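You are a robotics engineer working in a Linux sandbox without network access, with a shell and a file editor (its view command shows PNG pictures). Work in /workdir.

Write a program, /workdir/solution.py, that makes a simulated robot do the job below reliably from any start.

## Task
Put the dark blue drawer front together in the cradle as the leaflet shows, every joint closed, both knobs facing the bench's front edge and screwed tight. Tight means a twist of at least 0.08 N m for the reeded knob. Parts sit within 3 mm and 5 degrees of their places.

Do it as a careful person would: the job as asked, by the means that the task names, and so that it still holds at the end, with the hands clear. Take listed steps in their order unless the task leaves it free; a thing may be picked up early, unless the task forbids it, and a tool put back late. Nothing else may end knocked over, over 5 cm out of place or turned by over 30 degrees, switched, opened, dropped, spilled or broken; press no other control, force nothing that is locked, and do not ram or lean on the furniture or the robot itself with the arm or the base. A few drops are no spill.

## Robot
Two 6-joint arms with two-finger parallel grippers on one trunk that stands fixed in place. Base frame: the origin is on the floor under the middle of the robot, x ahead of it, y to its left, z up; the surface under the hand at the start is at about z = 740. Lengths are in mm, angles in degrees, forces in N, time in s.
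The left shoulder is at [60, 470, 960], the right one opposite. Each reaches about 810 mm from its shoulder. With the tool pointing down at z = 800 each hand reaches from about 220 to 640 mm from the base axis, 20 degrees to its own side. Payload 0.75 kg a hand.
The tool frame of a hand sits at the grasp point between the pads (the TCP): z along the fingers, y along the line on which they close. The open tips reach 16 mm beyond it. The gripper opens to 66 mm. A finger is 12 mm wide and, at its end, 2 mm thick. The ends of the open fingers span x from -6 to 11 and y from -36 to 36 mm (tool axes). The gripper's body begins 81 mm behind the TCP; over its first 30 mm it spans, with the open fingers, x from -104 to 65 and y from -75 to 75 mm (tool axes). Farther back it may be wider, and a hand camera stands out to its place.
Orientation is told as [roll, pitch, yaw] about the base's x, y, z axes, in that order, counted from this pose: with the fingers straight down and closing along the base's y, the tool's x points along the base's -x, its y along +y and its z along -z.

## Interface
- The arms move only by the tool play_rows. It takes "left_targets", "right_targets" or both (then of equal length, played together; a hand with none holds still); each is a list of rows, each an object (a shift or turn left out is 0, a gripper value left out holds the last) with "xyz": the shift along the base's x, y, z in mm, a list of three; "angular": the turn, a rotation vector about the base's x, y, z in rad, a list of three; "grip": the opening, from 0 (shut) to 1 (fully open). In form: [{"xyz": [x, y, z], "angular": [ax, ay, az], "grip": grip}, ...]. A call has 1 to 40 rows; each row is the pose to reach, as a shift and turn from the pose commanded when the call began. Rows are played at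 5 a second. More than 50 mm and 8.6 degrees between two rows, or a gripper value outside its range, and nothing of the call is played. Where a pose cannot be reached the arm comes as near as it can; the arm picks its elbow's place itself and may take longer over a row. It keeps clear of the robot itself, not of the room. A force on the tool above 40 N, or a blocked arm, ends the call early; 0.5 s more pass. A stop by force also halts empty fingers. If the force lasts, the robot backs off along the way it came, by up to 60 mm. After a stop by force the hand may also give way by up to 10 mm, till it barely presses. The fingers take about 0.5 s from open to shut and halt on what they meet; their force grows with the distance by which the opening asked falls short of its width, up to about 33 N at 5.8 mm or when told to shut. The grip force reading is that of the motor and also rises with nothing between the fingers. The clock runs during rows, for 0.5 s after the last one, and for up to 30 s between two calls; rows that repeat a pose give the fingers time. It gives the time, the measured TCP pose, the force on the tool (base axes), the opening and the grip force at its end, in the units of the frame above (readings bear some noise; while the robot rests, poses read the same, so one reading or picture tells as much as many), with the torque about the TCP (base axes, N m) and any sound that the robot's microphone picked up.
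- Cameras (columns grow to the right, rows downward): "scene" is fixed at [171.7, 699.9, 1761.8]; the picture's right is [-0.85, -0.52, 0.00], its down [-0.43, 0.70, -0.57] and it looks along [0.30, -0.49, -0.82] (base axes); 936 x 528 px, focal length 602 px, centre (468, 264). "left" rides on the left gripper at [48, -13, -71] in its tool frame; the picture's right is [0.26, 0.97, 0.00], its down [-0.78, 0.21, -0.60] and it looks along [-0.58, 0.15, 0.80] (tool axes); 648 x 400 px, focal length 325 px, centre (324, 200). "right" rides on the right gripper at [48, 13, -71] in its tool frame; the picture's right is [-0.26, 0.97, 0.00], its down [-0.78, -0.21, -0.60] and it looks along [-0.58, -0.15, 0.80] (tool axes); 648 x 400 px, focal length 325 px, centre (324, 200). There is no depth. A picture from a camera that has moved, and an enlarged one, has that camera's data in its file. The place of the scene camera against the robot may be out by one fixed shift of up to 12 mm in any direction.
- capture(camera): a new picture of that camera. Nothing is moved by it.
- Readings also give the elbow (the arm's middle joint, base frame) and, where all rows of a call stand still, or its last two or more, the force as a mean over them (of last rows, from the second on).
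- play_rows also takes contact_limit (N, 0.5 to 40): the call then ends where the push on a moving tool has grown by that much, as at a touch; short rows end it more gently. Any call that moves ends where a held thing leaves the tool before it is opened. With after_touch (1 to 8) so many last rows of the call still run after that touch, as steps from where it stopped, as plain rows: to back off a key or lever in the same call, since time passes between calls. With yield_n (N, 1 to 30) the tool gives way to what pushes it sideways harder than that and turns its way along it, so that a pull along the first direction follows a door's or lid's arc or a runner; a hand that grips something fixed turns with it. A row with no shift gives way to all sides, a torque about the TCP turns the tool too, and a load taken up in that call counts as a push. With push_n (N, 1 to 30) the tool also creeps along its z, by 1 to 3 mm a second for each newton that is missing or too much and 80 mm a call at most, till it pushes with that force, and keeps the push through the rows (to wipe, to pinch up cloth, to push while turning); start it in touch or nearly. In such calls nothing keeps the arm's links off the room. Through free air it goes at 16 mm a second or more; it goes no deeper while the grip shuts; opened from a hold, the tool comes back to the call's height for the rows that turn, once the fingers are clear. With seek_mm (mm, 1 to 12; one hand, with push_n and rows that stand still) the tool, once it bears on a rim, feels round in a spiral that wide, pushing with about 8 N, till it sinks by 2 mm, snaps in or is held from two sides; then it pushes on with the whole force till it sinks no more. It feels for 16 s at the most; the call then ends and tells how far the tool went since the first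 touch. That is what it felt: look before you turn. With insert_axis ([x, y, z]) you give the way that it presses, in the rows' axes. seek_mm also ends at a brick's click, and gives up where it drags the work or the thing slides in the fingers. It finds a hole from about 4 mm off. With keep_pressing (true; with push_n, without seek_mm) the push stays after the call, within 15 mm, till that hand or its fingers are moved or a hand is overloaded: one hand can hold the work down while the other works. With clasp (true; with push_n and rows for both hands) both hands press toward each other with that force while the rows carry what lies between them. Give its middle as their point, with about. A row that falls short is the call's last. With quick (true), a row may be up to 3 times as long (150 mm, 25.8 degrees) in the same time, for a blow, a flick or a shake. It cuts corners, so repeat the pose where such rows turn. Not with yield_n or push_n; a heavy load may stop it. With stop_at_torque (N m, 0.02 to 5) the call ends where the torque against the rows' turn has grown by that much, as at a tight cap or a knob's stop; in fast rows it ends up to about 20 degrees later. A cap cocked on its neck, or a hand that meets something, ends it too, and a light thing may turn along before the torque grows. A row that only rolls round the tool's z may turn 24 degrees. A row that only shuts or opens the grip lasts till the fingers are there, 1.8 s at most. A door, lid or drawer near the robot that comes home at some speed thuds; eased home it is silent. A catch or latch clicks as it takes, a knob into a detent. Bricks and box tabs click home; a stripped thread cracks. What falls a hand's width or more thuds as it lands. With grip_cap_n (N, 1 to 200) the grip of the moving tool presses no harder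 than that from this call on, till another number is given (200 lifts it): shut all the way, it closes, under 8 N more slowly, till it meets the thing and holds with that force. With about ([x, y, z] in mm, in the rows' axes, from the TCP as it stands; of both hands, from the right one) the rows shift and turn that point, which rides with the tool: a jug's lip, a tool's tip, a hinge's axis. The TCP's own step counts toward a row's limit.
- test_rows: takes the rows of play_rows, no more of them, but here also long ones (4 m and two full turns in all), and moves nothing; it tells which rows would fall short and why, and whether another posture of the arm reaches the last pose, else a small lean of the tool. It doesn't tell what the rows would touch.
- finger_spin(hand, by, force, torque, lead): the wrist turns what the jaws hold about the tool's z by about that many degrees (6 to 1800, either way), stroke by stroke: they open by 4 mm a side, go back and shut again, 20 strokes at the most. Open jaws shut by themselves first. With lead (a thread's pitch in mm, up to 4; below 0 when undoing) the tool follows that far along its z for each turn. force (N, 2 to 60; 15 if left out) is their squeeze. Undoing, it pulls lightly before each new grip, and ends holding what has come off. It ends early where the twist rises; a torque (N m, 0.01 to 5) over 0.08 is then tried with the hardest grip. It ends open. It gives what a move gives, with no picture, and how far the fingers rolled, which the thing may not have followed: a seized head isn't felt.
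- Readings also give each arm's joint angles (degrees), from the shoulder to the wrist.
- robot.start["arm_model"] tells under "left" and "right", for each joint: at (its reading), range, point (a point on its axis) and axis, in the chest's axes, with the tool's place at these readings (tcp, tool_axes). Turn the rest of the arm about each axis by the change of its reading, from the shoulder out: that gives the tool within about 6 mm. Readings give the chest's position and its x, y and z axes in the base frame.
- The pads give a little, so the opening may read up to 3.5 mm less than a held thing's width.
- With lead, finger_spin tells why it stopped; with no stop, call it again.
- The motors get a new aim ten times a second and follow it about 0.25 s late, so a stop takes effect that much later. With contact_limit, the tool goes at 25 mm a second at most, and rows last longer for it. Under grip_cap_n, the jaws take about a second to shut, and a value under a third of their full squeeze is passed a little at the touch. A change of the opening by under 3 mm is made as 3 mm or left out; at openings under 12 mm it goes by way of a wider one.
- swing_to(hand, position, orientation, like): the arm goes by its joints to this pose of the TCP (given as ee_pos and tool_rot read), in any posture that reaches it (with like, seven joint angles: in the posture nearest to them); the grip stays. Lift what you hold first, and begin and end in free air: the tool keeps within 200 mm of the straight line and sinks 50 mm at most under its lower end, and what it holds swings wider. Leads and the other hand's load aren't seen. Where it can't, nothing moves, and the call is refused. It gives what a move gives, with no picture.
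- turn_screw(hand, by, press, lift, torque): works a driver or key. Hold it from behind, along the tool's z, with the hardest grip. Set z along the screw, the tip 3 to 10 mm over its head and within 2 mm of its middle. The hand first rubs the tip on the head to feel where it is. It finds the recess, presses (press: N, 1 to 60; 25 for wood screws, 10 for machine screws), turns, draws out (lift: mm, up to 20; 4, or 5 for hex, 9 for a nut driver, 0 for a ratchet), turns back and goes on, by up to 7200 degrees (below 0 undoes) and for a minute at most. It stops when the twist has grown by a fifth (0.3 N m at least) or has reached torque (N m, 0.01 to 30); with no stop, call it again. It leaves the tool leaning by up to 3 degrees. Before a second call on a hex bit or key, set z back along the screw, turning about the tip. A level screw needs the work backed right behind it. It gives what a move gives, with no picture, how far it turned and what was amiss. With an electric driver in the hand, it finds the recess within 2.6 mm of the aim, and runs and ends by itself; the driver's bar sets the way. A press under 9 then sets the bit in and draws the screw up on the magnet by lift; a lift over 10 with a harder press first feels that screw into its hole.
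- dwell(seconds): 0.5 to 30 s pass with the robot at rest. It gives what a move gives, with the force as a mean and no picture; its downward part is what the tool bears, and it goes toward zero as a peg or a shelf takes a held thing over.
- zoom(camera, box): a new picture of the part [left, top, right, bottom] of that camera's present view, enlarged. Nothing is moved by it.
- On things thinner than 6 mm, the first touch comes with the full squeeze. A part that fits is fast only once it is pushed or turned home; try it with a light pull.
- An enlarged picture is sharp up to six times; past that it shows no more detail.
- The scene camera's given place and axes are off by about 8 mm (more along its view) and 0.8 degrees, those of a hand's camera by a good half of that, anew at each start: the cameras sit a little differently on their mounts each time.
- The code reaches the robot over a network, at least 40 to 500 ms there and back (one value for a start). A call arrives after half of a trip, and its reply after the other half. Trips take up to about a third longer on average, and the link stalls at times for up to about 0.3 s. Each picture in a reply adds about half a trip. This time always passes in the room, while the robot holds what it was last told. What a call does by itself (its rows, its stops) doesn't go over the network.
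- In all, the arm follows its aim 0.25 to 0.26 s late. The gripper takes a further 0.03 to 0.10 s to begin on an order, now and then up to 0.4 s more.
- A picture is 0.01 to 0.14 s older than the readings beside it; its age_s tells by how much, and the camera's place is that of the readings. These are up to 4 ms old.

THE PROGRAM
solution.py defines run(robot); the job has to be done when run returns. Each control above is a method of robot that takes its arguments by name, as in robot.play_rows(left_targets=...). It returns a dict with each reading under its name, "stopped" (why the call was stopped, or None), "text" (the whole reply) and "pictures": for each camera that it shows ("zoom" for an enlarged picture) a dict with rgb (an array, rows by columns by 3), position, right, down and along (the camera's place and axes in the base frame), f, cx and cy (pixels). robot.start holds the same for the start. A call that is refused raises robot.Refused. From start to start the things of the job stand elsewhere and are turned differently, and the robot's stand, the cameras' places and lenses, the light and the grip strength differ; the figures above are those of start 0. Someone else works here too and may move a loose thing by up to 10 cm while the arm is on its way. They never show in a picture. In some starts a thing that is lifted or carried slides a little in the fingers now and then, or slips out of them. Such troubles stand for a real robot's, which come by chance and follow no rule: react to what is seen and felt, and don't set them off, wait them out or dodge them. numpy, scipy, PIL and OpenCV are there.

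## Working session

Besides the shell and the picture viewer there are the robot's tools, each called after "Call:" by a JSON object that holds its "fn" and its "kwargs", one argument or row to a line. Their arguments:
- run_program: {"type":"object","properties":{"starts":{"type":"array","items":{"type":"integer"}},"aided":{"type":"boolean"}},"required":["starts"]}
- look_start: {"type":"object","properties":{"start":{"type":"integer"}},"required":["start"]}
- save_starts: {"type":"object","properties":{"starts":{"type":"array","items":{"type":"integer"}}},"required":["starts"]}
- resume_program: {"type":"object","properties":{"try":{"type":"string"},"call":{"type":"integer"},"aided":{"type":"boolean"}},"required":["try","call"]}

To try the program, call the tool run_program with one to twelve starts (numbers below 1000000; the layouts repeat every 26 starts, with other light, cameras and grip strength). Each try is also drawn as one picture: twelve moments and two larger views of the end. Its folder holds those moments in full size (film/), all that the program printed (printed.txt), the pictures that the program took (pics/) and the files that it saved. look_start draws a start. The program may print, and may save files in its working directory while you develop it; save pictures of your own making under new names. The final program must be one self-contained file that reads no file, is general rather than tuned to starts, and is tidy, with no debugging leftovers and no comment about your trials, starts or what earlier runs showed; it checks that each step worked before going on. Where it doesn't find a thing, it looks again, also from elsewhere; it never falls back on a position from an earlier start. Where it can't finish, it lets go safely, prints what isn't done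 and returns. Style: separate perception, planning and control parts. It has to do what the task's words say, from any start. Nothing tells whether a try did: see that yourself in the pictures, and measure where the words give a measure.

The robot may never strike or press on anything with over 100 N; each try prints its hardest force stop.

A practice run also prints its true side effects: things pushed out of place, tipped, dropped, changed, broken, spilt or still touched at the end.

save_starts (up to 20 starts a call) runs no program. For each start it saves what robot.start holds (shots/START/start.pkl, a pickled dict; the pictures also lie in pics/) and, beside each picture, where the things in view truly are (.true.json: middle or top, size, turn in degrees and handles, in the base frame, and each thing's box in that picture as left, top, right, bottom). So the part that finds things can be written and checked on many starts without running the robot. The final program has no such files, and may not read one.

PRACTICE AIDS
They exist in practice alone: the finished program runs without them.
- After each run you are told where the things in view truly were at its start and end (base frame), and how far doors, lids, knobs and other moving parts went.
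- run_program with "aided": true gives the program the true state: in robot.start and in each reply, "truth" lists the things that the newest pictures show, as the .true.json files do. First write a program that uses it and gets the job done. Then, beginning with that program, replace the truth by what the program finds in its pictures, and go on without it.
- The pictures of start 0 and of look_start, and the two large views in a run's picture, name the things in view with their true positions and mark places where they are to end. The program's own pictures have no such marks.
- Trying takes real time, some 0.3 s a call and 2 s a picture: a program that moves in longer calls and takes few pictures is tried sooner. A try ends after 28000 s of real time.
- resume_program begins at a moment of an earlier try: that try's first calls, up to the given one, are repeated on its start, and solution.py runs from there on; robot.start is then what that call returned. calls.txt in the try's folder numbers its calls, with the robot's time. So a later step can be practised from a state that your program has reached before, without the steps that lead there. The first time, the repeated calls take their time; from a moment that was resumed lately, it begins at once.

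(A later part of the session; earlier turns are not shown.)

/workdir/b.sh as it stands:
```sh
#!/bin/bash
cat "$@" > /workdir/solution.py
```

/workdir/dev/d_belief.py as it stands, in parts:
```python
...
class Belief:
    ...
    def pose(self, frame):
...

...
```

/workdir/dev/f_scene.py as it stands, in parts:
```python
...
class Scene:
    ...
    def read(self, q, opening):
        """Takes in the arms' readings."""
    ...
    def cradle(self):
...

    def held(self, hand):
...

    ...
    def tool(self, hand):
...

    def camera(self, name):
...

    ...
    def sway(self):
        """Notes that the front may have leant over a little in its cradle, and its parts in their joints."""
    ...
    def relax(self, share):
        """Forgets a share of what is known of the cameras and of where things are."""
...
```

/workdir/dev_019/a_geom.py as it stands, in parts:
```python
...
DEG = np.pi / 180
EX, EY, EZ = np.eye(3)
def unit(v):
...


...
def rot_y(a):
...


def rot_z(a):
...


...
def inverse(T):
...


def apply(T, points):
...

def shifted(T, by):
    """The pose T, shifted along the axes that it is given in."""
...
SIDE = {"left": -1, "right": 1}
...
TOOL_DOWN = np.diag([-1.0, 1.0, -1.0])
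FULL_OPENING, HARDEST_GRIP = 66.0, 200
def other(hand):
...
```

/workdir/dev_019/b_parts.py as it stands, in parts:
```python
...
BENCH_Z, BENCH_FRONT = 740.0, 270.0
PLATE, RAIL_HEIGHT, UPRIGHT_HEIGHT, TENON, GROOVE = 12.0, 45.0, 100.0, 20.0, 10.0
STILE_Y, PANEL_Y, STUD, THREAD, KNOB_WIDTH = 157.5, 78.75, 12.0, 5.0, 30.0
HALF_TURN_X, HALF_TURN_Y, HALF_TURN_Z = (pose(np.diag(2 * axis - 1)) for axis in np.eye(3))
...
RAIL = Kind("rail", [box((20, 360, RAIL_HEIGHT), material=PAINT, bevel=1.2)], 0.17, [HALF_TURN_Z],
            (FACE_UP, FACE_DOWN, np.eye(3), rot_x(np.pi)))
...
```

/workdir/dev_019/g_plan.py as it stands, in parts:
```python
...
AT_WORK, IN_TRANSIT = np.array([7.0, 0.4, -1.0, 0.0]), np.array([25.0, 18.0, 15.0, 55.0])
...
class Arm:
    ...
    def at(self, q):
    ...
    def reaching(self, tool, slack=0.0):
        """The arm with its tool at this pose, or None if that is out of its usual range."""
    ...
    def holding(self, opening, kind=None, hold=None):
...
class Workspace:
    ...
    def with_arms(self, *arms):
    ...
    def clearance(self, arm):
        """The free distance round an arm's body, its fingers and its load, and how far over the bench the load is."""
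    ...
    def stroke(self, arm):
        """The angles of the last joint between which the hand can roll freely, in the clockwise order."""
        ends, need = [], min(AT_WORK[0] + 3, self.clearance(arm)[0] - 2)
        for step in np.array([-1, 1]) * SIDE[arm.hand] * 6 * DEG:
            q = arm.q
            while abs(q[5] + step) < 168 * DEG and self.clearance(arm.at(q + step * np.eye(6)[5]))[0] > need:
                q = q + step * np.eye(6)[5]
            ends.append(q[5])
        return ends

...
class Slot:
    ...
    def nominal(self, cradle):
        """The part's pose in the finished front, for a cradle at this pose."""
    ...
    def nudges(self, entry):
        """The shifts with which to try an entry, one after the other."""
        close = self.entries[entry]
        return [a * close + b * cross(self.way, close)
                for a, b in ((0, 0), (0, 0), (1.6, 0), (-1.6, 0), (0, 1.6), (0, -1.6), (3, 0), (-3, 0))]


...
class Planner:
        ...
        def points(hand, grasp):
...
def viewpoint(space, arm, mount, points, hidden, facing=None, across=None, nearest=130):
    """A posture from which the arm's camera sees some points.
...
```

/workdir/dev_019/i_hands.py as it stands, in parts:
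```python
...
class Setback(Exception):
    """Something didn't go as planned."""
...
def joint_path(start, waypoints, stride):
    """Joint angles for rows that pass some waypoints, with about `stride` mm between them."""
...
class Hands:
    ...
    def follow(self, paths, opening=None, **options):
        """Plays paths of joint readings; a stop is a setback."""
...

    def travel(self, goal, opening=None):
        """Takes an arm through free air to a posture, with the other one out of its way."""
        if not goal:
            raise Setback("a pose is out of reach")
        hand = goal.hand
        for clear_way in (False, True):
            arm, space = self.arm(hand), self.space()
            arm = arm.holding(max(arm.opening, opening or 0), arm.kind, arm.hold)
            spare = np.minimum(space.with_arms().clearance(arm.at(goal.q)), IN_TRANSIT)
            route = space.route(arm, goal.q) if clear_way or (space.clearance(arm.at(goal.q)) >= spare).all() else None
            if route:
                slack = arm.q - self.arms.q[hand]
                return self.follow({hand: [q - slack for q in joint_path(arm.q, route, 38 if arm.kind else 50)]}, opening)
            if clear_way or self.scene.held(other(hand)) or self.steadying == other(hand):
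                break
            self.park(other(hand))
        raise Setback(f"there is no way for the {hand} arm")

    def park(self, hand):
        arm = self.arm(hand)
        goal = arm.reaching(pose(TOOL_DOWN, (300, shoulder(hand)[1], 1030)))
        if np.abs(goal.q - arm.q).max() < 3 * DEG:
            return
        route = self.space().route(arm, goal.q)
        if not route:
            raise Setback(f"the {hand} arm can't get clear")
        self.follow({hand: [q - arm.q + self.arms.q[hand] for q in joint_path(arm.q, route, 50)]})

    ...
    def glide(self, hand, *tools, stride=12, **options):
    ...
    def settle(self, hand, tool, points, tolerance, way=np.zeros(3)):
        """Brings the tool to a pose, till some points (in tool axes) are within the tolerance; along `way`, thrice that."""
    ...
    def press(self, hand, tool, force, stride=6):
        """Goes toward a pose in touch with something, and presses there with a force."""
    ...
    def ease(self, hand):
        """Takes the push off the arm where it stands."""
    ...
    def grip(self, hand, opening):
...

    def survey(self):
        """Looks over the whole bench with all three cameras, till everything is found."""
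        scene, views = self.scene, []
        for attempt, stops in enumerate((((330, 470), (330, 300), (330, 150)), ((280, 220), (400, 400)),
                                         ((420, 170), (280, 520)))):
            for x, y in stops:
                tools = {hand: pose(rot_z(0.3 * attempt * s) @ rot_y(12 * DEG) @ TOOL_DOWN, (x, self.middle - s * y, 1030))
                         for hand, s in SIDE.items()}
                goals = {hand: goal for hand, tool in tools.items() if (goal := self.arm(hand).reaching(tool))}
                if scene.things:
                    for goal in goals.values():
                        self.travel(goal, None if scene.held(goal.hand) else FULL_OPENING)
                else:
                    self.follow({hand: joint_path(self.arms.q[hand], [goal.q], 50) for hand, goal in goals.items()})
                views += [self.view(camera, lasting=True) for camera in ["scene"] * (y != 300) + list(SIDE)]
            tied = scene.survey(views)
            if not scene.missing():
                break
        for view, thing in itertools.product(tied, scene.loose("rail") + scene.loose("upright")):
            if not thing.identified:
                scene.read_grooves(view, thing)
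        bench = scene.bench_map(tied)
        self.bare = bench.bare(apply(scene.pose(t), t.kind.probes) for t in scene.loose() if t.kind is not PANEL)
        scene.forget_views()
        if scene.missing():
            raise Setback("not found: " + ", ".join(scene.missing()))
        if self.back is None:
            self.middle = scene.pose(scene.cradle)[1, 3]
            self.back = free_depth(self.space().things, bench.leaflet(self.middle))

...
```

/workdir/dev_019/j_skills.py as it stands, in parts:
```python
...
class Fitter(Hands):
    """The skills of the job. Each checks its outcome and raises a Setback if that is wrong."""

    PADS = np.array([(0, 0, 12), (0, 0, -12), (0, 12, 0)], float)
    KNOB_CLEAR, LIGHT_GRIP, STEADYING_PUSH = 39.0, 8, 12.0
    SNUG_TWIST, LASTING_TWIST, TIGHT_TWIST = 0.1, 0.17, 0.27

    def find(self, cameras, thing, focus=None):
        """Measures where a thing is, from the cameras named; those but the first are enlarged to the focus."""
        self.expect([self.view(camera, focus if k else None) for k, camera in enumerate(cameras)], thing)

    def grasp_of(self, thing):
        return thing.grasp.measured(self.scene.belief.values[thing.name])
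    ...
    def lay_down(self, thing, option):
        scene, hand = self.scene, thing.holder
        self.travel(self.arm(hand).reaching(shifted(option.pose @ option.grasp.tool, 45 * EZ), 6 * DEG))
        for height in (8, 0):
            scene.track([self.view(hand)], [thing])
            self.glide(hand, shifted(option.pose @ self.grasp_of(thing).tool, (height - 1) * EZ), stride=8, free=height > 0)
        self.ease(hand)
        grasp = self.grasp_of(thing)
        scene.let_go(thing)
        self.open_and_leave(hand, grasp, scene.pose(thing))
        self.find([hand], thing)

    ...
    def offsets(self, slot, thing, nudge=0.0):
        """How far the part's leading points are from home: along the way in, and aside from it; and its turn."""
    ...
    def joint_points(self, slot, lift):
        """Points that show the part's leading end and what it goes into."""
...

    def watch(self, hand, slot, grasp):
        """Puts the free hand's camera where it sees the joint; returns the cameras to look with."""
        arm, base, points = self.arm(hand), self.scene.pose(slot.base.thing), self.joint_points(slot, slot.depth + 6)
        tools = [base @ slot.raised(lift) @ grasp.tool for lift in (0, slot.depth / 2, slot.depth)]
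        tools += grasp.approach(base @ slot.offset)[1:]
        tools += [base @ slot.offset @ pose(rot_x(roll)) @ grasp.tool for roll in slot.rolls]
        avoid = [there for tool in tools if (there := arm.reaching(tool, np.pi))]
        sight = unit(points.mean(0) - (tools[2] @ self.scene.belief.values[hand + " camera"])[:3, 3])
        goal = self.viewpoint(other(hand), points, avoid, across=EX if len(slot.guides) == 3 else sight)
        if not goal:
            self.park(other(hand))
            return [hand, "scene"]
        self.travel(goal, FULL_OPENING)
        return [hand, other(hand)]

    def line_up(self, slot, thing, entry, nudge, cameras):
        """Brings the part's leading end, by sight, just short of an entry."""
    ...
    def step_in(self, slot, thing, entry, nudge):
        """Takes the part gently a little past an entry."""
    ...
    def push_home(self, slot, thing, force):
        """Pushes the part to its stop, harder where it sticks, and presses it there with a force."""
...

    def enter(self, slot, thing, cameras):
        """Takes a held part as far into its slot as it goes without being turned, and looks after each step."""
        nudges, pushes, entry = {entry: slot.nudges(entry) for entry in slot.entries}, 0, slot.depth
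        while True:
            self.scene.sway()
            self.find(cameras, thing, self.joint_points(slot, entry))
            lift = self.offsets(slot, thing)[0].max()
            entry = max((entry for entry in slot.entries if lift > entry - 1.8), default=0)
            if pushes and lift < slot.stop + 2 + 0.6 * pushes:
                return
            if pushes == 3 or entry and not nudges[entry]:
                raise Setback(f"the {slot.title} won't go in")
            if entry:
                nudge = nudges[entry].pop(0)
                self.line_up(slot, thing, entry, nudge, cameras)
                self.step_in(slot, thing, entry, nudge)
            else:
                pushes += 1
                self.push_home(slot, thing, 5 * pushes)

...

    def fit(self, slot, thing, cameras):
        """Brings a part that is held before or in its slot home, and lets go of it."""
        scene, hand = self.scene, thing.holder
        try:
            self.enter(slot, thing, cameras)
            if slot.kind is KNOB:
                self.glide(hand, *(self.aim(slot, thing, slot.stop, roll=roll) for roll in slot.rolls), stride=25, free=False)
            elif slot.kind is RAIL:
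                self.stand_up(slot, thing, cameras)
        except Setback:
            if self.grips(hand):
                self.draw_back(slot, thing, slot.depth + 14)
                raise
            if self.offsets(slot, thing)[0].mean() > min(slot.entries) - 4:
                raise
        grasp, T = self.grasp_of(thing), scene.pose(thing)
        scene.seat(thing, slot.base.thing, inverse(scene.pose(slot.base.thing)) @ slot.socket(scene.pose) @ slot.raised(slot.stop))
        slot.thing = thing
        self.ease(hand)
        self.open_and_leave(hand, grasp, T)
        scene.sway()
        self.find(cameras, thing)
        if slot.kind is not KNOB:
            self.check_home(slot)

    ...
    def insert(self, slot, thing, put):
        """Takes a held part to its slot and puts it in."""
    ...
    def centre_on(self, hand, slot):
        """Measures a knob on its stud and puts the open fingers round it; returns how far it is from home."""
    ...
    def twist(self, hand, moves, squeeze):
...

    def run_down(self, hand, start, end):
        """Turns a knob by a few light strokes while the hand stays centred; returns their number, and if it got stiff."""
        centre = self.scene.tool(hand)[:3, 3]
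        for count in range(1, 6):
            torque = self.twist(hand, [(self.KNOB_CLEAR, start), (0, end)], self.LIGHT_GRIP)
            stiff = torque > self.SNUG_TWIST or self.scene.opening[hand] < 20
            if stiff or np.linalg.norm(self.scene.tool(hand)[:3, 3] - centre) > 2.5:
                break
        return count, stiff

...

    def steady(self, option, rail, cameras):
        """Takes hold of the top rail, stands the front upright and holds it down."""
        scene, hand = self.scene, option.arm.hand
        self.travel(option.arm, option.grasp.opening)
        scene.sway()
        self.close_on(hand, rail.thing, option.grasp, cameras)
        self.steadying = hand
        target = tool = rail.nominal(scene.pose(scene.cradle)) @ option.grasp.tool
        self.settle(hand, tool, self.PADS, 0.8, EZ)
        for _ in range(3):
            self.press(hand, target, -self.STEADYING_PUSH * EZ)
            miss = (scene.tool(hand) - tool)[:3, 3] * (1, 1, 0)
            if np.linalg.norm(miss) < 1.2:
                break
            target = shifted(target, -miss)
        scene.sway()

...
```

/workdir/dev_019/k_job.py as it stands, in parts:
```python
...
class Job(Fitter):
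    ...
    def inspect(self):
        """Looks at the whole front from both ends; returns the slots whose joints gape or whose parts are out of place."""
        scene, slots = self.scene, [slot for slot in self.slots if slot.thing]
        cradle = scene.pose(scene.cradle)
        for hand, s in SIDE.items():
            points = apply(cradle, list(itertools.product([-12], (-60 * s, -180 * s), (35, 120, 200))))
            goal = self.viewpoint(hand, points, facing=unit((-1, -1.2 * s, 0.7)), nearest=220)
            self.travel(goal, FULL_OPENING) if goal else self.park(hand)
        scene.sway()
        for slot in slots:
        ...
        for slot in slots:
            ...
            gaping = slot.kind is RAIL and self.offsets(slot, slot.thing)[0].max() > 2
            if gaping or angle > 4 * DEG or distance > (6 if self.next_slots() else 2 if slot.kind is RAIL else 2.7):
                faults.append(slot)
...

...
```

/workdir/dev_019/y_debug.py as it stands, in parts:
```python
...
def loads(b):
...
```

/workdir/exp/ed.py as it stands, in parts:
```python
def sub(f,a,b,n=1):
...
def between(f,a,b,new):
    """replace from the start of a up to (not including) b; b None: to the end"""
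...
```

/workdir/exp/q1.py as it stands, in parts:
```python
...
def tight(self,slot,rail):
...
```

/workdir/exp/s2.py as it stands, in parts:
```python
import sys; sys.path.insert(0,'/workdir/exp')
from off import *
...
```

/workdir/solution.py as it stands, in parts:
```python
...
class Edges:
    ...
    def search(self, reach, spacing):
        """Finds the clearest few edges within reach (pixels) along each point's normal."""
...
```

```bash
cd /workdir; cat > /tmp/e1.py <<'EOF'
import sys; sys.path.insert(0,'/workdir/exp')
from ed import *
between('i_hands.py','    def travel(self, goal','    def park(self, hand)','''    def travel(self, goal, opening=None):
        """Takes an arm through free air to a posture, with the other one out of its way."""
        if not goal:
            raise Setback("a pose is out of reach")
        hand = goal.hand
        busy = self.scene.held(other(hand)) or self.steadying == other(hand)
        for margin in [AT_WORK + 3] if busy else [IN_TRANSIT, AT_WORK]:
            arm, space = self.arm(hand), self.space()
            arm = arm.holding(max(arm.opening, opening or 0), arm.kind, arm.hold)
            spare = np.minimum(space.with_arms().clearance(arm.at(goal.q)), margin)
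            route = (space.clearance(arm.at(goal.q)) >= spare).all() and space.route(arm, goal.q)
            if route:
                slack = arm.q - self.arms.q[hand]
                return self.follow({hand: [q - slack for q in joint_path(arm.q, route, 38 if arm.kind else 50)]}, opening)
            if margin is IN_TRANSIT:
                self.park(other(hand))
        raise Setback(f"there is no way for the {hand} arm")

''')
sub('i_hands.py','''                tools = {hand: pose(rot_z(0.3 * attempt * s) @ rot_y(12 * DEG) @ TOOL_DOWN, (x, self.middle - s * y, 1030))
                         for hand, s in SIDE.items()}
                goals = {hand: goal for hand, tool in tools.items() if (goal := self.arm(hand).reaching(tool))}
''','''                goals = {hand: goal for hand in SIDE if (goal := self.lookout(hand, x, y, 0.3 * attempt))}
''')
sub('i_hands.py','''    def survey(self):
''','''    def lookout(self, hand, x, y, turn):
        """The arm over a spot of its half of the bench, or as near to that as it comes from its own side."""
        axes = rot_z(turn * SIDE[hand]) @ rot_y(12 * DEG) @ TOOL_DOWN
        tools = (pose(axes, (x, self.middle - SIDE[hand] * (y + more), 1030)) for more in range(0, 150, 25))
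        return next(filter(None, map(self.arm(hand).reaching, tools)), None)

    def survey(self):
''')
sub('g_plan.py','ends, need = [], min(AT_WORK[0] + 3, self.clearance(arm)[0] - 2)','ends, need = [], min(18, self.clearance(arm)[0] - 1)')
sub('g_plan.py','for a, b in ((0, 0), (0, 0), (1.6, 0)','for a, b in ((0, 0), (0, 0), (0, 0), (1.6, 0)')
sub('b_parts.py','PLATE, RAIL_HEIGHT, UPRIGHT_HEIGHT, TENON, GROOVE = 12.0, 45.0, 100.0, 20.0, 10.0','PLATE, CHEEKS, RAIL_HEIGHT, UPRIGHT_HEIGHT, TENON, GROOVE = 12.0, 34.0, 45.0, 100.0, 20.0, 10.0')
sub('b_parts.py','STILE_Y, PANEL_Y, STUD, THREAD, KNOB_WIDTH = 157.5, 78.75, 12.0, 5.0, 30.0','STILE_Y, PANEL_Y, STUD, THREAD, PITCH, KNOB_WIDTH = 157.5, 78.75, 12.0, 5.0, 0.8, 30.0')
J='j_skills.py'
sub(J,'KNOB_CLEAR, LIGHT_GRIP, STEADYING_PUSH = 39.0, 8, 12.0','KNOB_CLEAR, LIGHT_GRIP, FIRM_GRIP, STEADYING_PUSH = 39.0, 8, 14, 12.0')
sub(J,'''    def watch(self, hand, slot, grasp):
        """Puts the free hand's camera where it sees the joint; returns the cameras to look with."""
''','''    def watch(self, hand, slot, grasp, anew=False):
        """Puts the free hand's camera where it sees the joint, or sees it from a new side; returns the cameras to use."""
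''')
sub(J,'''        sight = unit(points.mean(0) - (tools[2] @ self.scene.belief.values[hand + " camera"])[:3, 3])
        goal = self.viewpoint(other(hand), points, avoid, across=EX if len(slot.guides) == 3 else sight)
''','''        if anew:
            across = 1.6 * unit(points.mean(0) - self.scene.belief.pose(self.scene.camera(other(hand)))[:3, 3])
        elif len(slot.guides) == 3:
            across = EX
        else:
            across = unit(points.mean(0) - (tools[2] @ self.scene.belief.values[hand + " camera"])[:3, 3])
        goal = self.viewpoint(other(hand), points, avoid, across=across)
''')
between(J,'    def enter(self, slot, thing, cameras)','    def fit(self, slot, thing, cameras)','''    def look_round(self, slot, thing, entry, cameras):
        """Puts less trust in what is known, and looks at a joint from where the cameras are and from a new side."""
        self.scene.relax(0.3)
        self.find(cameras, thing, self.joint_points(slot, entry))
        cameras[:] = self.watch(thing.holder, slot, self.grasp_of(thing), anew=True)
        self.find(cameras, thing, self.joint_points(slot, entry))

    def enter(self, slot, thing, cameras):
        """Takes a held part as far into its slot as it goes without being turned, and looks after each step."""
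        tries, pushes, entry = dict.fromkeys(slot.entries, 0), 0, slot.depth
        while True:
            self.scene.sway()
            self.find(cameras, thing, self.joint_points(slot, entry))
            lift = self.offsets(slot, thing)[0].max()
            entry = max((entry for entry in slot.entries if lift > entry - 1.8), default=0)
            if pushes and lift < slot.stop + 2 + 0.6 * pushes:
                return
            if pushes == 3 or entry and tries[entry] == len(slot.nudges(entry)):
                raise Setback(f"the {slot.title} won't go in")
            if entry:
                if tries[entry] == 2:
                    self.look_round(slot, thing, entry, cameras)
                nudge = slot.nudges(entry)[tries[entry]]
                tries[entry] += 1
                self.line_up(slot, thing, entry, nudge, cameras)
                self.step_in(slot, thing, entry, nudge)
            else:
                pushes += 1
                self.push_home(slot, thing, 5 * pushes)

    def set_upright(self, hand, tool):
        """Stands the front upright by its top rail. Leant back first, its foot slides up to the front cheeks."""
        pivot = self.scene.pose(self.scene.cradle) @ pose(None, CHEEKS * EZ)
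        self.press(hand, pivot @ pose(rot_y(3.5 * DEG)) @ inverse(pivot) @ tool, np.array([3, 0, -4]))
        self.settle(hand, shifted(tool, (0.5, 0, -1.5)), self.PADS, 0.9, EZ)

    def stand_up(self, slot, thing, cameras):
        """Brings a rail that is home and still held, and the front with it, to where it belongs in the cradle."""
        scene, hand = self.scene, thing.holder
        self.ease(hand)
        for attempt in range(3):
            home = slot.nominal(scene.pose(scene.cradle))
            ahead = -apply(inverse(home), scene.pose(thing)[:3, 3])[0]
            if abs(ahead) < 1 + 0.4 * attempt:
                break
            if slot.guides and ahead > 0 and not attempt:
                self.set_upright(hand, home @ self.grasp_of(thing).tool)
            else:
                self.settle(hand, home @ self.grasp_of(thing).tool, self.PADS, 0.6, EZ)
            scene.sway()
            self.find(cameras, thing)

''')
between(J,'    def run_down(self, hand, start, end)','    def steady(self, option','''    def run_down(self, hand, start, end, strokes):
        """Turns a knob by some light strokes while the hand stays centred; returns their number, and if it got stiff."""
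        centre = self.scene.tool(hand)[:3, 3]
        for count in range(1, strokes + 1):
            torque = self.twist(hand, [(self.KNOB_CLEAR, start), (0, end)], self.LIGHT_GRIP)
            stiff = torque > self.SNUG_TWIST or self.scene.opening[hand] < 20
            if stiff or np.linalg.norm(self.scene.tool(hand)[:3, 3] - centre) > 2.5:
                break
        return count, stiff

    def feel_home(self, hand, start, end):
        """Turns a knob by one stroke in short pieces; True as soon as it gets stiff."""
        self.twist(hand, [(self.KNOB_CLEAR, start), (0, start)], self.FIRM_GRIP)
        for angle in np.linspace(start, end, int(abs(end - start) / (22 * DEG)) + 2)[1:]:
            before = self.scene.tool(hand)[:3, 3]
            torque = self.twist(hand, [(0, angle)], self.FIRM_GRIP)
            jump = np.linalg.norm(self.scene.tool(hand)[:3, 3] - before)
            if torque > self.SNUG_TWIST + 0.02 or jump > 1.8 or self.scene.opening[hand] < KNOB_WIDTH - 4:
                return True
        return False

    def pull_tight(self, hand, start):
        """Turns a knob on by small steps with the hardest grip; True once it bears a twist that shows it tight."""
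        torques = []
        self.twist(hand, [(self.KNOB_CLEAR, start)], HARDEST_GRIP)
        for angle in np.arange(1, 10) * 1.1 * DEG:
            torques.append(self.twist(hand, [(0, start + SIDE[hand] * angle)], HARDEST_GRIP))
            if self.scene.opening[hand] < KNOB_WIDTH - 6 or len(torques) > 3 and max(torques[-2:]) < self.SNUG_TWIST:
                return False
            if len(torques) > 1 and torques[-2] > self.SNUG_TWIST and torques[-1] > self.TIGHT_TWIST:
                return True
        return np.mean(torques[-5:]) > self.LASTING_TWIST

    def screw(self, hand, slot):
        """Screws the knob that the hand is at down its stud and tight."""
        strokes, stiff, lift = 0, False, self.centre_on(hand, slot)
        start, end = self.space().stroke(self.arm(hand))
        lead = PITCH * max(abs(end - start) / (2 * np.pi), 0.1)
        while strokes * lead < 3 * THREAD:
            if lift < 2.5 and (stiff or lift < 0.7) and self.pull_tight(hand, start):
                slot.fast = True
                return
            if lift > THREAD - 0.3:
                self.grip(hand, 0)
                self.glide(hand, self.scene.tool(hand) @ pose(None, (lift - THREAD + 2) * EZ), free=False)
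            free = min(int((lift - 1.5) / lead), 5)
            count, stiff = self.run_down(hand, start, end, free) if free > 0 else (1, self.feel_home(hand, start, end))
            strokes, lift = strokes + count, self.centre_on(hand, slot)
        raise Setback(f"the {slot.title} doesn't get tight")

''')
sub(J,'''            self.ease(hand)
            self.settle(hand, home @ option.grasp.tool, self.PADS, 0.8, EZ)
        finally:''','''            self.ease(hand)
            self.set_upright(hand, home @ option.grasp.tool)
        finally:''')
sub('k_job.py','else 2 if slot.kind is RAIL else 2.7):','else 3 if slot.kind is RAIL else 4):')
EOF
python3 /tmp/e1.py; grep -h "twist\|TIGHT\|knob lift" runs/019_start13/log.txt | cut -c1-120 | sed -n 1,70p
```

```text
[679 743] TIGHTEN right knob
[695 766]   knob lift 4.6 at [-4.6  1.5 -1.6] true [('kn', 448, -188, 846), ('kn', 472, 333, 754), ('pa', 465, -188, 846
[696 771]   twist [(39.0, 28), (0, 166)] 8 0.08 29.2 [426.3, -164.8, 844.8]
[701 775]   knob lift 5.0 at [-5.3  1.6 -0.6] true [('kn', 448, -187, 846), ('kn', 472, 333, 754), ('pa', 465, -187, 846
[704 782]   twist [(39.0, 28), (0, 166)] 8 0.03 29.1 [428.9, -163.8, 845.6]
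[707 784]   knob lift 4.2 at [-4.7  1.3 -0.6] true [('kn', 449, -187, 846), ('kn', 472, 333, 754), ('pa', 465, -187, 846
[708 789]   twist [(39.0, 27), (0, 165)] 8 0.06 29.2 [423.6, -164.8, 842.8]
[713 793]   knob lift 4.2 at [-4.9  1.3 -0.4] true [('kn', 448, -187, 846), ('kn', 472, 333, 754), ('pa', 464, -187, 846
[714 798]   twist [(39.0, 33), (0, 165)] 8 0.03 29.2 [427.0, -165.0, 844.5]
[717 800]   knob lift 4.1 at [-4.5  0.9 -0.1] true [('kn', 449, -188, 846), ('kn', 472, 333, 754), ('pa', 465, -188, 846
[718 804]   twist [(39.0, 32), (0, 164)] 8 0.05 29.2 [423.5, -165.1, 842.3]
[719 809]   twist [(39.0, 32), (0, 164)] 8 0.04 29.4 [423.6, -165.2, 842.5]
[720 814]   twist [(39.0, 32), (0, 164)] 8 0.07 29.8 [423.5, -165.3, 842.1]
[721 818]   twist [(39.0, 32), (0, 164)] 8 0.04 29.6 [423.5, -165.4, 842.5]
[722 823]   twist [(39.0, 32), (0, 164)] 8 0.01 29.2 [423.7, -165.3, 843.8]
[726 826]   knob lift 2.9 at [-3.6  0.5 -0.4] true [('kn', 449, -188, 845), ('kn', 472, 333, 754), ('pa', 464, -188, 846
[727 831]   twist [(39.0, 31), (0, 163)] 8 0.05 29.2 [428.3, -164.9, 842.5]
[728 836]   twist [(39.0, 31), (0, 163)] 8 0.02 29.4 [428.9, -163.6, 842.6]
[729 840]   twist [(39.0, 31), (0, 163)] 8 0.02 29.6 [428.6, -163.6, 842.1]
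[730 845]   twist [(39.0, 31), (0, 163)] 8 0.01 28.6 [428.9, -163.3, 842.4]
[731 850]   twist [(39.0, 31), (0, 163)] 8 0.02 29.4 [428.5, -163.5, 842.5]
[733 851]   knob lift 1.5 at [-2.2  1.9 -0.5] true [('kn', 451, -186, 846), ('kn', 472, 333, 754), ('pa', 464, -186, 846
[734 856]   twist [(39.0, 30), (0, 168)] 8 0.03 29.1 [428.0, -163.7, 842.5]
[735 862]   twist [(39.0, 30), (0, 168)] 8 0.15 29.2 [428.2, -163.7, 842.6]
[737 863]   knob lift 1.0 at [-2.   1.8 -0.5] true [('kn', 452, -187, 846), ('kn', 472, 333, 754), ('pa', 464, -187, 846
[738 865]   twist [(39.0, 35)] 200 0.01 39.1 [428.4, -164.9, 841.1]
[739 866]   twist [(0, 36)] 200 0.18 28.7 [428.1, -164.1, 842.3]
[740 867]   twist [(0, 37)] 200 0.34 28.7 [428.1, -164.1, 842.3]
[740 867] TIGHT True
[804 965] TIGHTEN left knob
[821 987]   knob lift 4.9 at [-5.1  1.8 -1.3] true [('kn', 449, -29, 846), ('kn', 453, -187, 846), ('pa', 466, -187, 846
[824 994]   twist [(39.0, 4), (0, 166)] 8 0.03 27.9 [428.1, -6.3, 847.4]
[828 997]   knob lift 4.6 at [-4.8  1.8 -1.5] true [('kn', 449, -29, 846), ('kn', 453, -187, 846), ('pa', 465, -187, 846
[829 1002]   twist [(39.0, 9), (0, 165)] 8 0.05 29.4 [423.0, -7.4, 846.8]
[830 1007]   twist [(39.0, 9), (0, 165)] 8 -0.03 29.2 [423.3, -7.6, 847.5]
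[831 1012]   twist [(39.0, 9), (0, 165)] 8 0.01 29.2 [423.7, -7.3, 847.9]
[832 1017]   twist [(39.0, 9), (0, 165)] 8 0.00 29.1 [423.8, -7.6, 847.2]
[833 1022]   twist [(39.0, 9), (0, 165)] 8 0.01 29.2 [423.9, -7.2, 848.5]
[838 1026]   knob lift 3.2 at [-3.4  0.9 -1.7] true [('kn', 450, -30, 846), ('kn', 453, -187, 846), ('pa', 465, -187, 84
[839 1030]   twist [(39.0, 8), (0, 164)] 8 -0.01 29.2 [424.7, -7.7, 848.0]
[840 1035]   twist [(39.0, 8), (0, 164)] 8 -0.02 29.2 [424.3, -7.0, 847.8]
[841 1040]   twist [(39.0, 8), (0, 164)] 8 -0.05 29.2 [424.8, -6.8, 848.7]
[842 1045]   twist [(39.0, 8), (0, 164)] 8 -0.00 29.2 [424.5, -6.3, 847.9]
[843 1050]   twist [(39.0, 8), (0, 164)] 8 0.01 29.2 [425.0, -6.8, 848.2]
[847 1054]   knob lift 1.4 at [-1.5  1.2 -1.7] true [('kn', 452, -30, 846), ('kn', 453, -187, 846), ('pa', 465, -187, 84
[848 1059]   twist [(39.0, 1), (0, 163)] 8 0.05 29.2 [429.2, -6.4, 848.0]
[849 1064]   twist [(39.0, 1), (0, 163)] 8 0.03 29.4 [429.6, -6.4, 847.4]
[854 1068]   knob lift 0.6 at [-1.   1.8 -1.7] true [('kn', 452, -187, 846), ('kn', 453, -29, 846), ('pa', 465, -187, 84
[855 1072]   twist [(39.0, 6), (0, 162)] 8 0.09 29.4 [428.0, -6.8, 849.4]
[856 1078]   twist [(39.0, 6), (0, 162)] 8 0.07 27.7 [426.3, -6.3, 843.0]
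[862 1083]   knob lift 0.7 at [-0.9  0.2 -1.8] true [('kn', 452, -187, 846), ('kn', 452, -31, 846), ('pa', 465, -187, 84
[863 1088]   twist [(39.0, 6), (0, 168)] 8 0.05 29.6 [425.5, -7.5, 845.0]
[866 1090]   knob lift 0.8 at [-1.2 -0.1 -1.8] true [('kn', 452, -187, 846), ('kn', 452, -31, 846), ('pa', 465, -187, 84
[867 1095]   twist [(39.0, 5), (0, 167)] 8 0.42 21.1 [426.7, -10.2, 829.9]
[871 1098]   knob lift 0.4 at [-2.3 -0.3 -0.5] true [('kn', 452, -188, 846), ('kn', 452, -32, 846), ('pa', 465, -188, 84
[872 1101]   twist [(39.0, 3)] 200 0.00 38.9 [427.4, -8.2, 850.8]
[873 1102]   twist [(0, 4)] 200 0.12 28.7 [427.4, -9.0, 850.8]
[874 1103]   twist [(0, 5)] 200 0.35 28.7 [427.4, -9.0, 850.9]
[874 1103] TIGHT True
```

```bash
cd /workdir; cat exp/t1.py exp/q1.py; for s in 9 10 13; do grep -B1 "TIGHTEN" runs/019_start$s/log.txt; done; ls runs/ | tail -20
```

```text
import sys; sys.path.insert(0,'/workdir/exp')
from off import *
d=sys.argv[1]; job=loads(open(glob.glob(f'runs/{d}/state{sys.argv[2]}*')[0],'rb').read())
for n in sys.argv[3:]:
    S,V,X=loads(open(f'runs/{d}/look{n}.pkl','rb').read()); job.scene=S
    hand=V[0].camera.name.split()[0]; sp=job.space(); arm=job.arm(hand)
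    print(n,hand,'q',(arm.q/DEG).round(1),'tool',arm.tool[:3,3].round(1),'z',arm.tool[:3,2].round(3),'x',arm.tool[:3,0].round(2),'stroke',np.round(np.array(sp.stroke(arm))/DEG))
    c,r,st=arm.balls
    fb=block_distances(c,sp.blocks)-r; fa=arm.from_arm(job.arm(other(hand)))-r
    k=fb[:st[1]].argmin(); print('   things',k,fb[k].round(1),c[k].round(),'other arm',fa[:st[1]].argmin(),fa[:st[1]].min().round(1),'self',arm.from_itself().round(1))
# what would the job do next from a checkpoint (no motion; picks are taken as done)
import sys; sys.path.insert(0,'/workdir/exp')
from off import *
class Stop(Exception): pass
def stop(name,fmt):
    def f(self,*a): print('  ',name,fmt(self,*a)); raise Stop
    setattr(Fitter if hasattr(Fitter,name) else Job,name,f)
stop('lay_down',lambda s,t,o:(t.name,o.pose[:3,3].round(),'cost %.1f'%o.cost)); stop('insert',lambda s,sl,t,o:(sl.title,t.holder,'%.1f'%o.cost))
stop('pass_on',lambda s,t,o:(t.name,'%.1f'%o.cost)); stop('survey',lambda s:''); stop('reseat',lambda s,sl:sl.title); stop('inspect',lambda s:'')
def tight(self,slot,rail):
    a,b=screwing(self.space(),slot,rail.thing,self.scene.pose(self.scene.cradle)); return slot.title,a and (a.arm.hand,'%.1f'%a.cost,(a.at.q/DEG).round()),b and (gd(b.grasp),'%.1f'%b.cost)
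stop('tighten',tight)
def pick(self,t,o):
    print('   pick',t.name,self.scene.pose(t)[:3,3].round(),o.arm.hand,gd(o.grasp),'%.1f'%o.cost); S=self.scene; t.holder,t.grasp=o.arm.hand,o.grasp; S.attach(t,S.tools[t.holder],o.grasp.hold,spread(1,1))
Fitter.pick=pick
Job.advance=Job.advance.__closure__[1].cell_contents if False else Job.advance
G['checkpoint']=lambda job:None
import off; off.checkpoint=lambda job:None
for a in sys.argv[1:]:
    s,n=a.split('/'); f=glob.glob('/workdir/runs/%s_start%s/state%s*'%(os.environ.get('RUN','018'),s,n))[0]; job=upgrade(loads(open(f,'rb').read())); job.failures=0; job.stale=False
    if os.environ.get('BARE'):
        for t in job.scene.loose():
            if t.kind is not PANEL: pass
        job.bare[BenchMap.cells(np.array([[280.,0]]))[0,0]:BenchMap.cells(np.array([[420.,0]]))[0,0],200:330]=1
    print(a,[t.name for t in job.scene.things if t.holder]); t0=time.time()
    try: job.advance()
    except Stop: pass
    except Setback as e: print('   SETBACK',e)
    print('   %.1fs'%(time.time()-t0))
[377 534] checkpoint
[377 534] TIGHTEN left knob
--
[501 763] checkpoint
[501 763] TIGHTEN right knob
[464 594] checkpoint
[464 594] TIGHTEN right knob
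--
[585 806] checkpoint
[585 806] TIGHTEN left knob
[679 743] checkpoint
[679 743] TIGHTEN right knob
--
[804 965] checkpoint
[804 965] TIGHTEN left knob
013_start7
014_start7
015_start7
016_start0
017_start7
018_start0
018_start1
018_start10
018_start12
018_start13
018_start17
018_start2
018_start20
018_start23
018_start4
018_start6
018_start9
019_start10
019_start13
019_start9
```

```bash
cd /workdir; cat > exp/t3.py <<'EOF'
import sys; sys.path.insert(0,'/workdir/exp')
from off import *
for d in glob.glob('runs/%s_start*'%sys.argv[1]):
    L=open(d+'/log.txt').read().split('\n'); cur=None
    for l in L:
        if 'TIGHTEN' in l: cur=int(l[1:].split()[0])
        if 'knob lift' in l and cur is not None:
            n=int(l[1:].split()[0])
            job=loads(open(glob.glob(f'{d}/state{cur:04d}*')[0],'rb').read()); cur=None
            f=[f for f in sorted(glob.glob(d+'/look*.pkl')) if int(f[-8:-4])>n][0]
            S,V,X=loads(open(f,'rb').read()); job.scene=S
            hand=V[0].camera.name.split()[0]; sp=job.space(); arm=job.arm(hand).holding(39)
            print(d,n,hand,'q6 %.0f'%(arm.q[5]/DEG),'stroke',np.round(np.array(sp.stroke(arm))/DEG))
            print('  ',' '.join('%d:%.0f'%(a,sp.clearance(arm.at(np.r_[arm.q[:5],a*DEG]))[0]) for a in range(-168,169,14)))
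EOF
python3 exp/t3.py 019; python3 exp/t3.py 018
```

```text
runs/019_start9 395 left q6 24 stroke [162.  24.]
   -168:39 -154:42 -140:41 -126:34 -112:29 -98:28 -84:30 -70:35 -56:19 -42:6 -28:-3 -14:-6 0:-5 14:1 28:11 42:26 56:33 70:29 84:28 98:31 112:37 126:42 140:38 154:36 168:37
runs/019_start9 520 left q6 7 stroke [163.   7.]
   -168:30 -154:30 -140:29 -126:26 -112:27 -98:30 -84:23 -70:9 -56:-2 -42:-7 -28:-8 -14:-4 0:4 14:17 28:30 42:28 56:26 70:28 84:30 98:30 112:30 126:30 140:30 154:30 168:30
runs/019_start10 483 right q6 163 stroke [ 25. 163.]
   -168:27 -154:27 -140:27 -126:26 -112:26 -98:27 -84:26 -70:11 -56:-1 -42:-8 -28:-10 -14:-8 0:-1 14:11 28:27 42:27 56:26 70:26 84:27 98:27 112:27 126:27 140:27 154:27 168:27
runs/019_start10 607 left q6 13 stroke [163.  13.]
   -168:28 -154:28 -140:28 -126:28 -112:28 -98:28 -84:27 -70:12 -56:1 -42:-6 -28:-7 -14:-4 0:4 14:16 28:28 42:28 56:28 70:28 84:28 98:28 112:28 126:28 140:28 154:28 168:28
runs/019_start13 695 right q6 166 stroke [ 40. 166.]
   -168:33 -154:33 -140:33 -126:28 -112:25 -98:24 -84:27 -70:26 -56:11 -42:-1 -28:-9 -14:-11 0:-9 14:-2 28:10 42:25 56:28 70:25 84:25 98:28 112:33 126:33 140:33 154:32 168:33
runs/019_start13 821 right q6 165 stroke [ 15. 165.]
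   -168:25 -154:25 -140:25 -126:25 -112:25 -98:25 -84:15 -70:2 -56:-7 -42:-10 -28:-9 -14:-3 0:8 14:22 28:25 42:25 56:25 70:25 84:25 98:25 112:25 126:25 140:25 154:25 168:25
```

```bash
cd /workdir; cat > exp/names.py <<'EOF'
# undefined globals and unused definitions in a built file
import sys, dis, builtins, types, re, collections
src=open(sys.argv[1] if len(sys.argv)>1 else '/workdir/solution.py').read(); code=compile(src,'s','exec'); g={'__name__':'s'}; exec(code,g)
def walk(c):
    yield c
    for k in c.co_consts:
        if isinstance(k,types.CodeType): yield from walk(k)
for c in walk(code):
    for i in dis.get_instructions(c):
        if i.opname=='LOAD_GLOBAL' and i.argval not in g and not hasattr(builtins,i.argval): print('undefined',i.argval,c.co_name)
n=collections.Counter(re.findall(r'\w+',src))
print('used once:',[w for w in set(re.findall(r'(?:def|class) (\w+)',src))|set(re.findall(r'\b[A-Z][A-Z_]{2,}\b',src)) if n[w]==1 and not w.startswith('__')])
attrs=set(re.findall(r'self\.(\w+)\(',src)); print('no such method:',[a for a in attrs if not re.search(r'def %s\b'%a,src)])
print('long lines',sum(len(l)>130 for l in src.split('\n')),'lines',src.count('\n'))
EOF
./b.sh dev/[a-k]_*.py; python3 exp/names.py; ./b.sh dev/[a-z]_*.py; rm -rf dev_020; cp -r dev dev_020; RUN=019 python3 exp/q1.py 9/0377 9/0501 13/0679
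```

```text
used once: ['MORPH_OPEN', 'OPENBLAS_NUM_THREADS', 'JOINT_HIGH', 'BORDER_CONSTANT', 'JOINT_LOW', 'BORDER_REPLICATE']
no such method: []
long lines 2 lines 2968
9/0377 []
   tighten ('left knob', ('left', '1.3', array([  54.,   43.,  125., -126.,   83.,  110.])), ('w20 at[  0. 125. -10.] z[ 0.  -0.6  0.8] x[ 0.  -0.8 -0.6]', '2.0'))
   0.2s
9/0501 []
   tighten ('right knob', ('left', '1.3', array([  66.,   53.,   91., -110.,   76.,   87.])), ('w20 at[  0. 158. -14.] z[ 0.  -0.3  0.9] x[0.  0.9 0.3]', '0.9'))
   0.2s
13/0679 []
   tighten ('right knob', ('right', '1.3', array([  59.,   43.,  120., -121.,   81.,  105.])), ('w20 at[   0. -165.  -12.] z[0.  0.3 0.9] x[ 0.   0.9 -0.3]', '1.6'))
   0.2s
```

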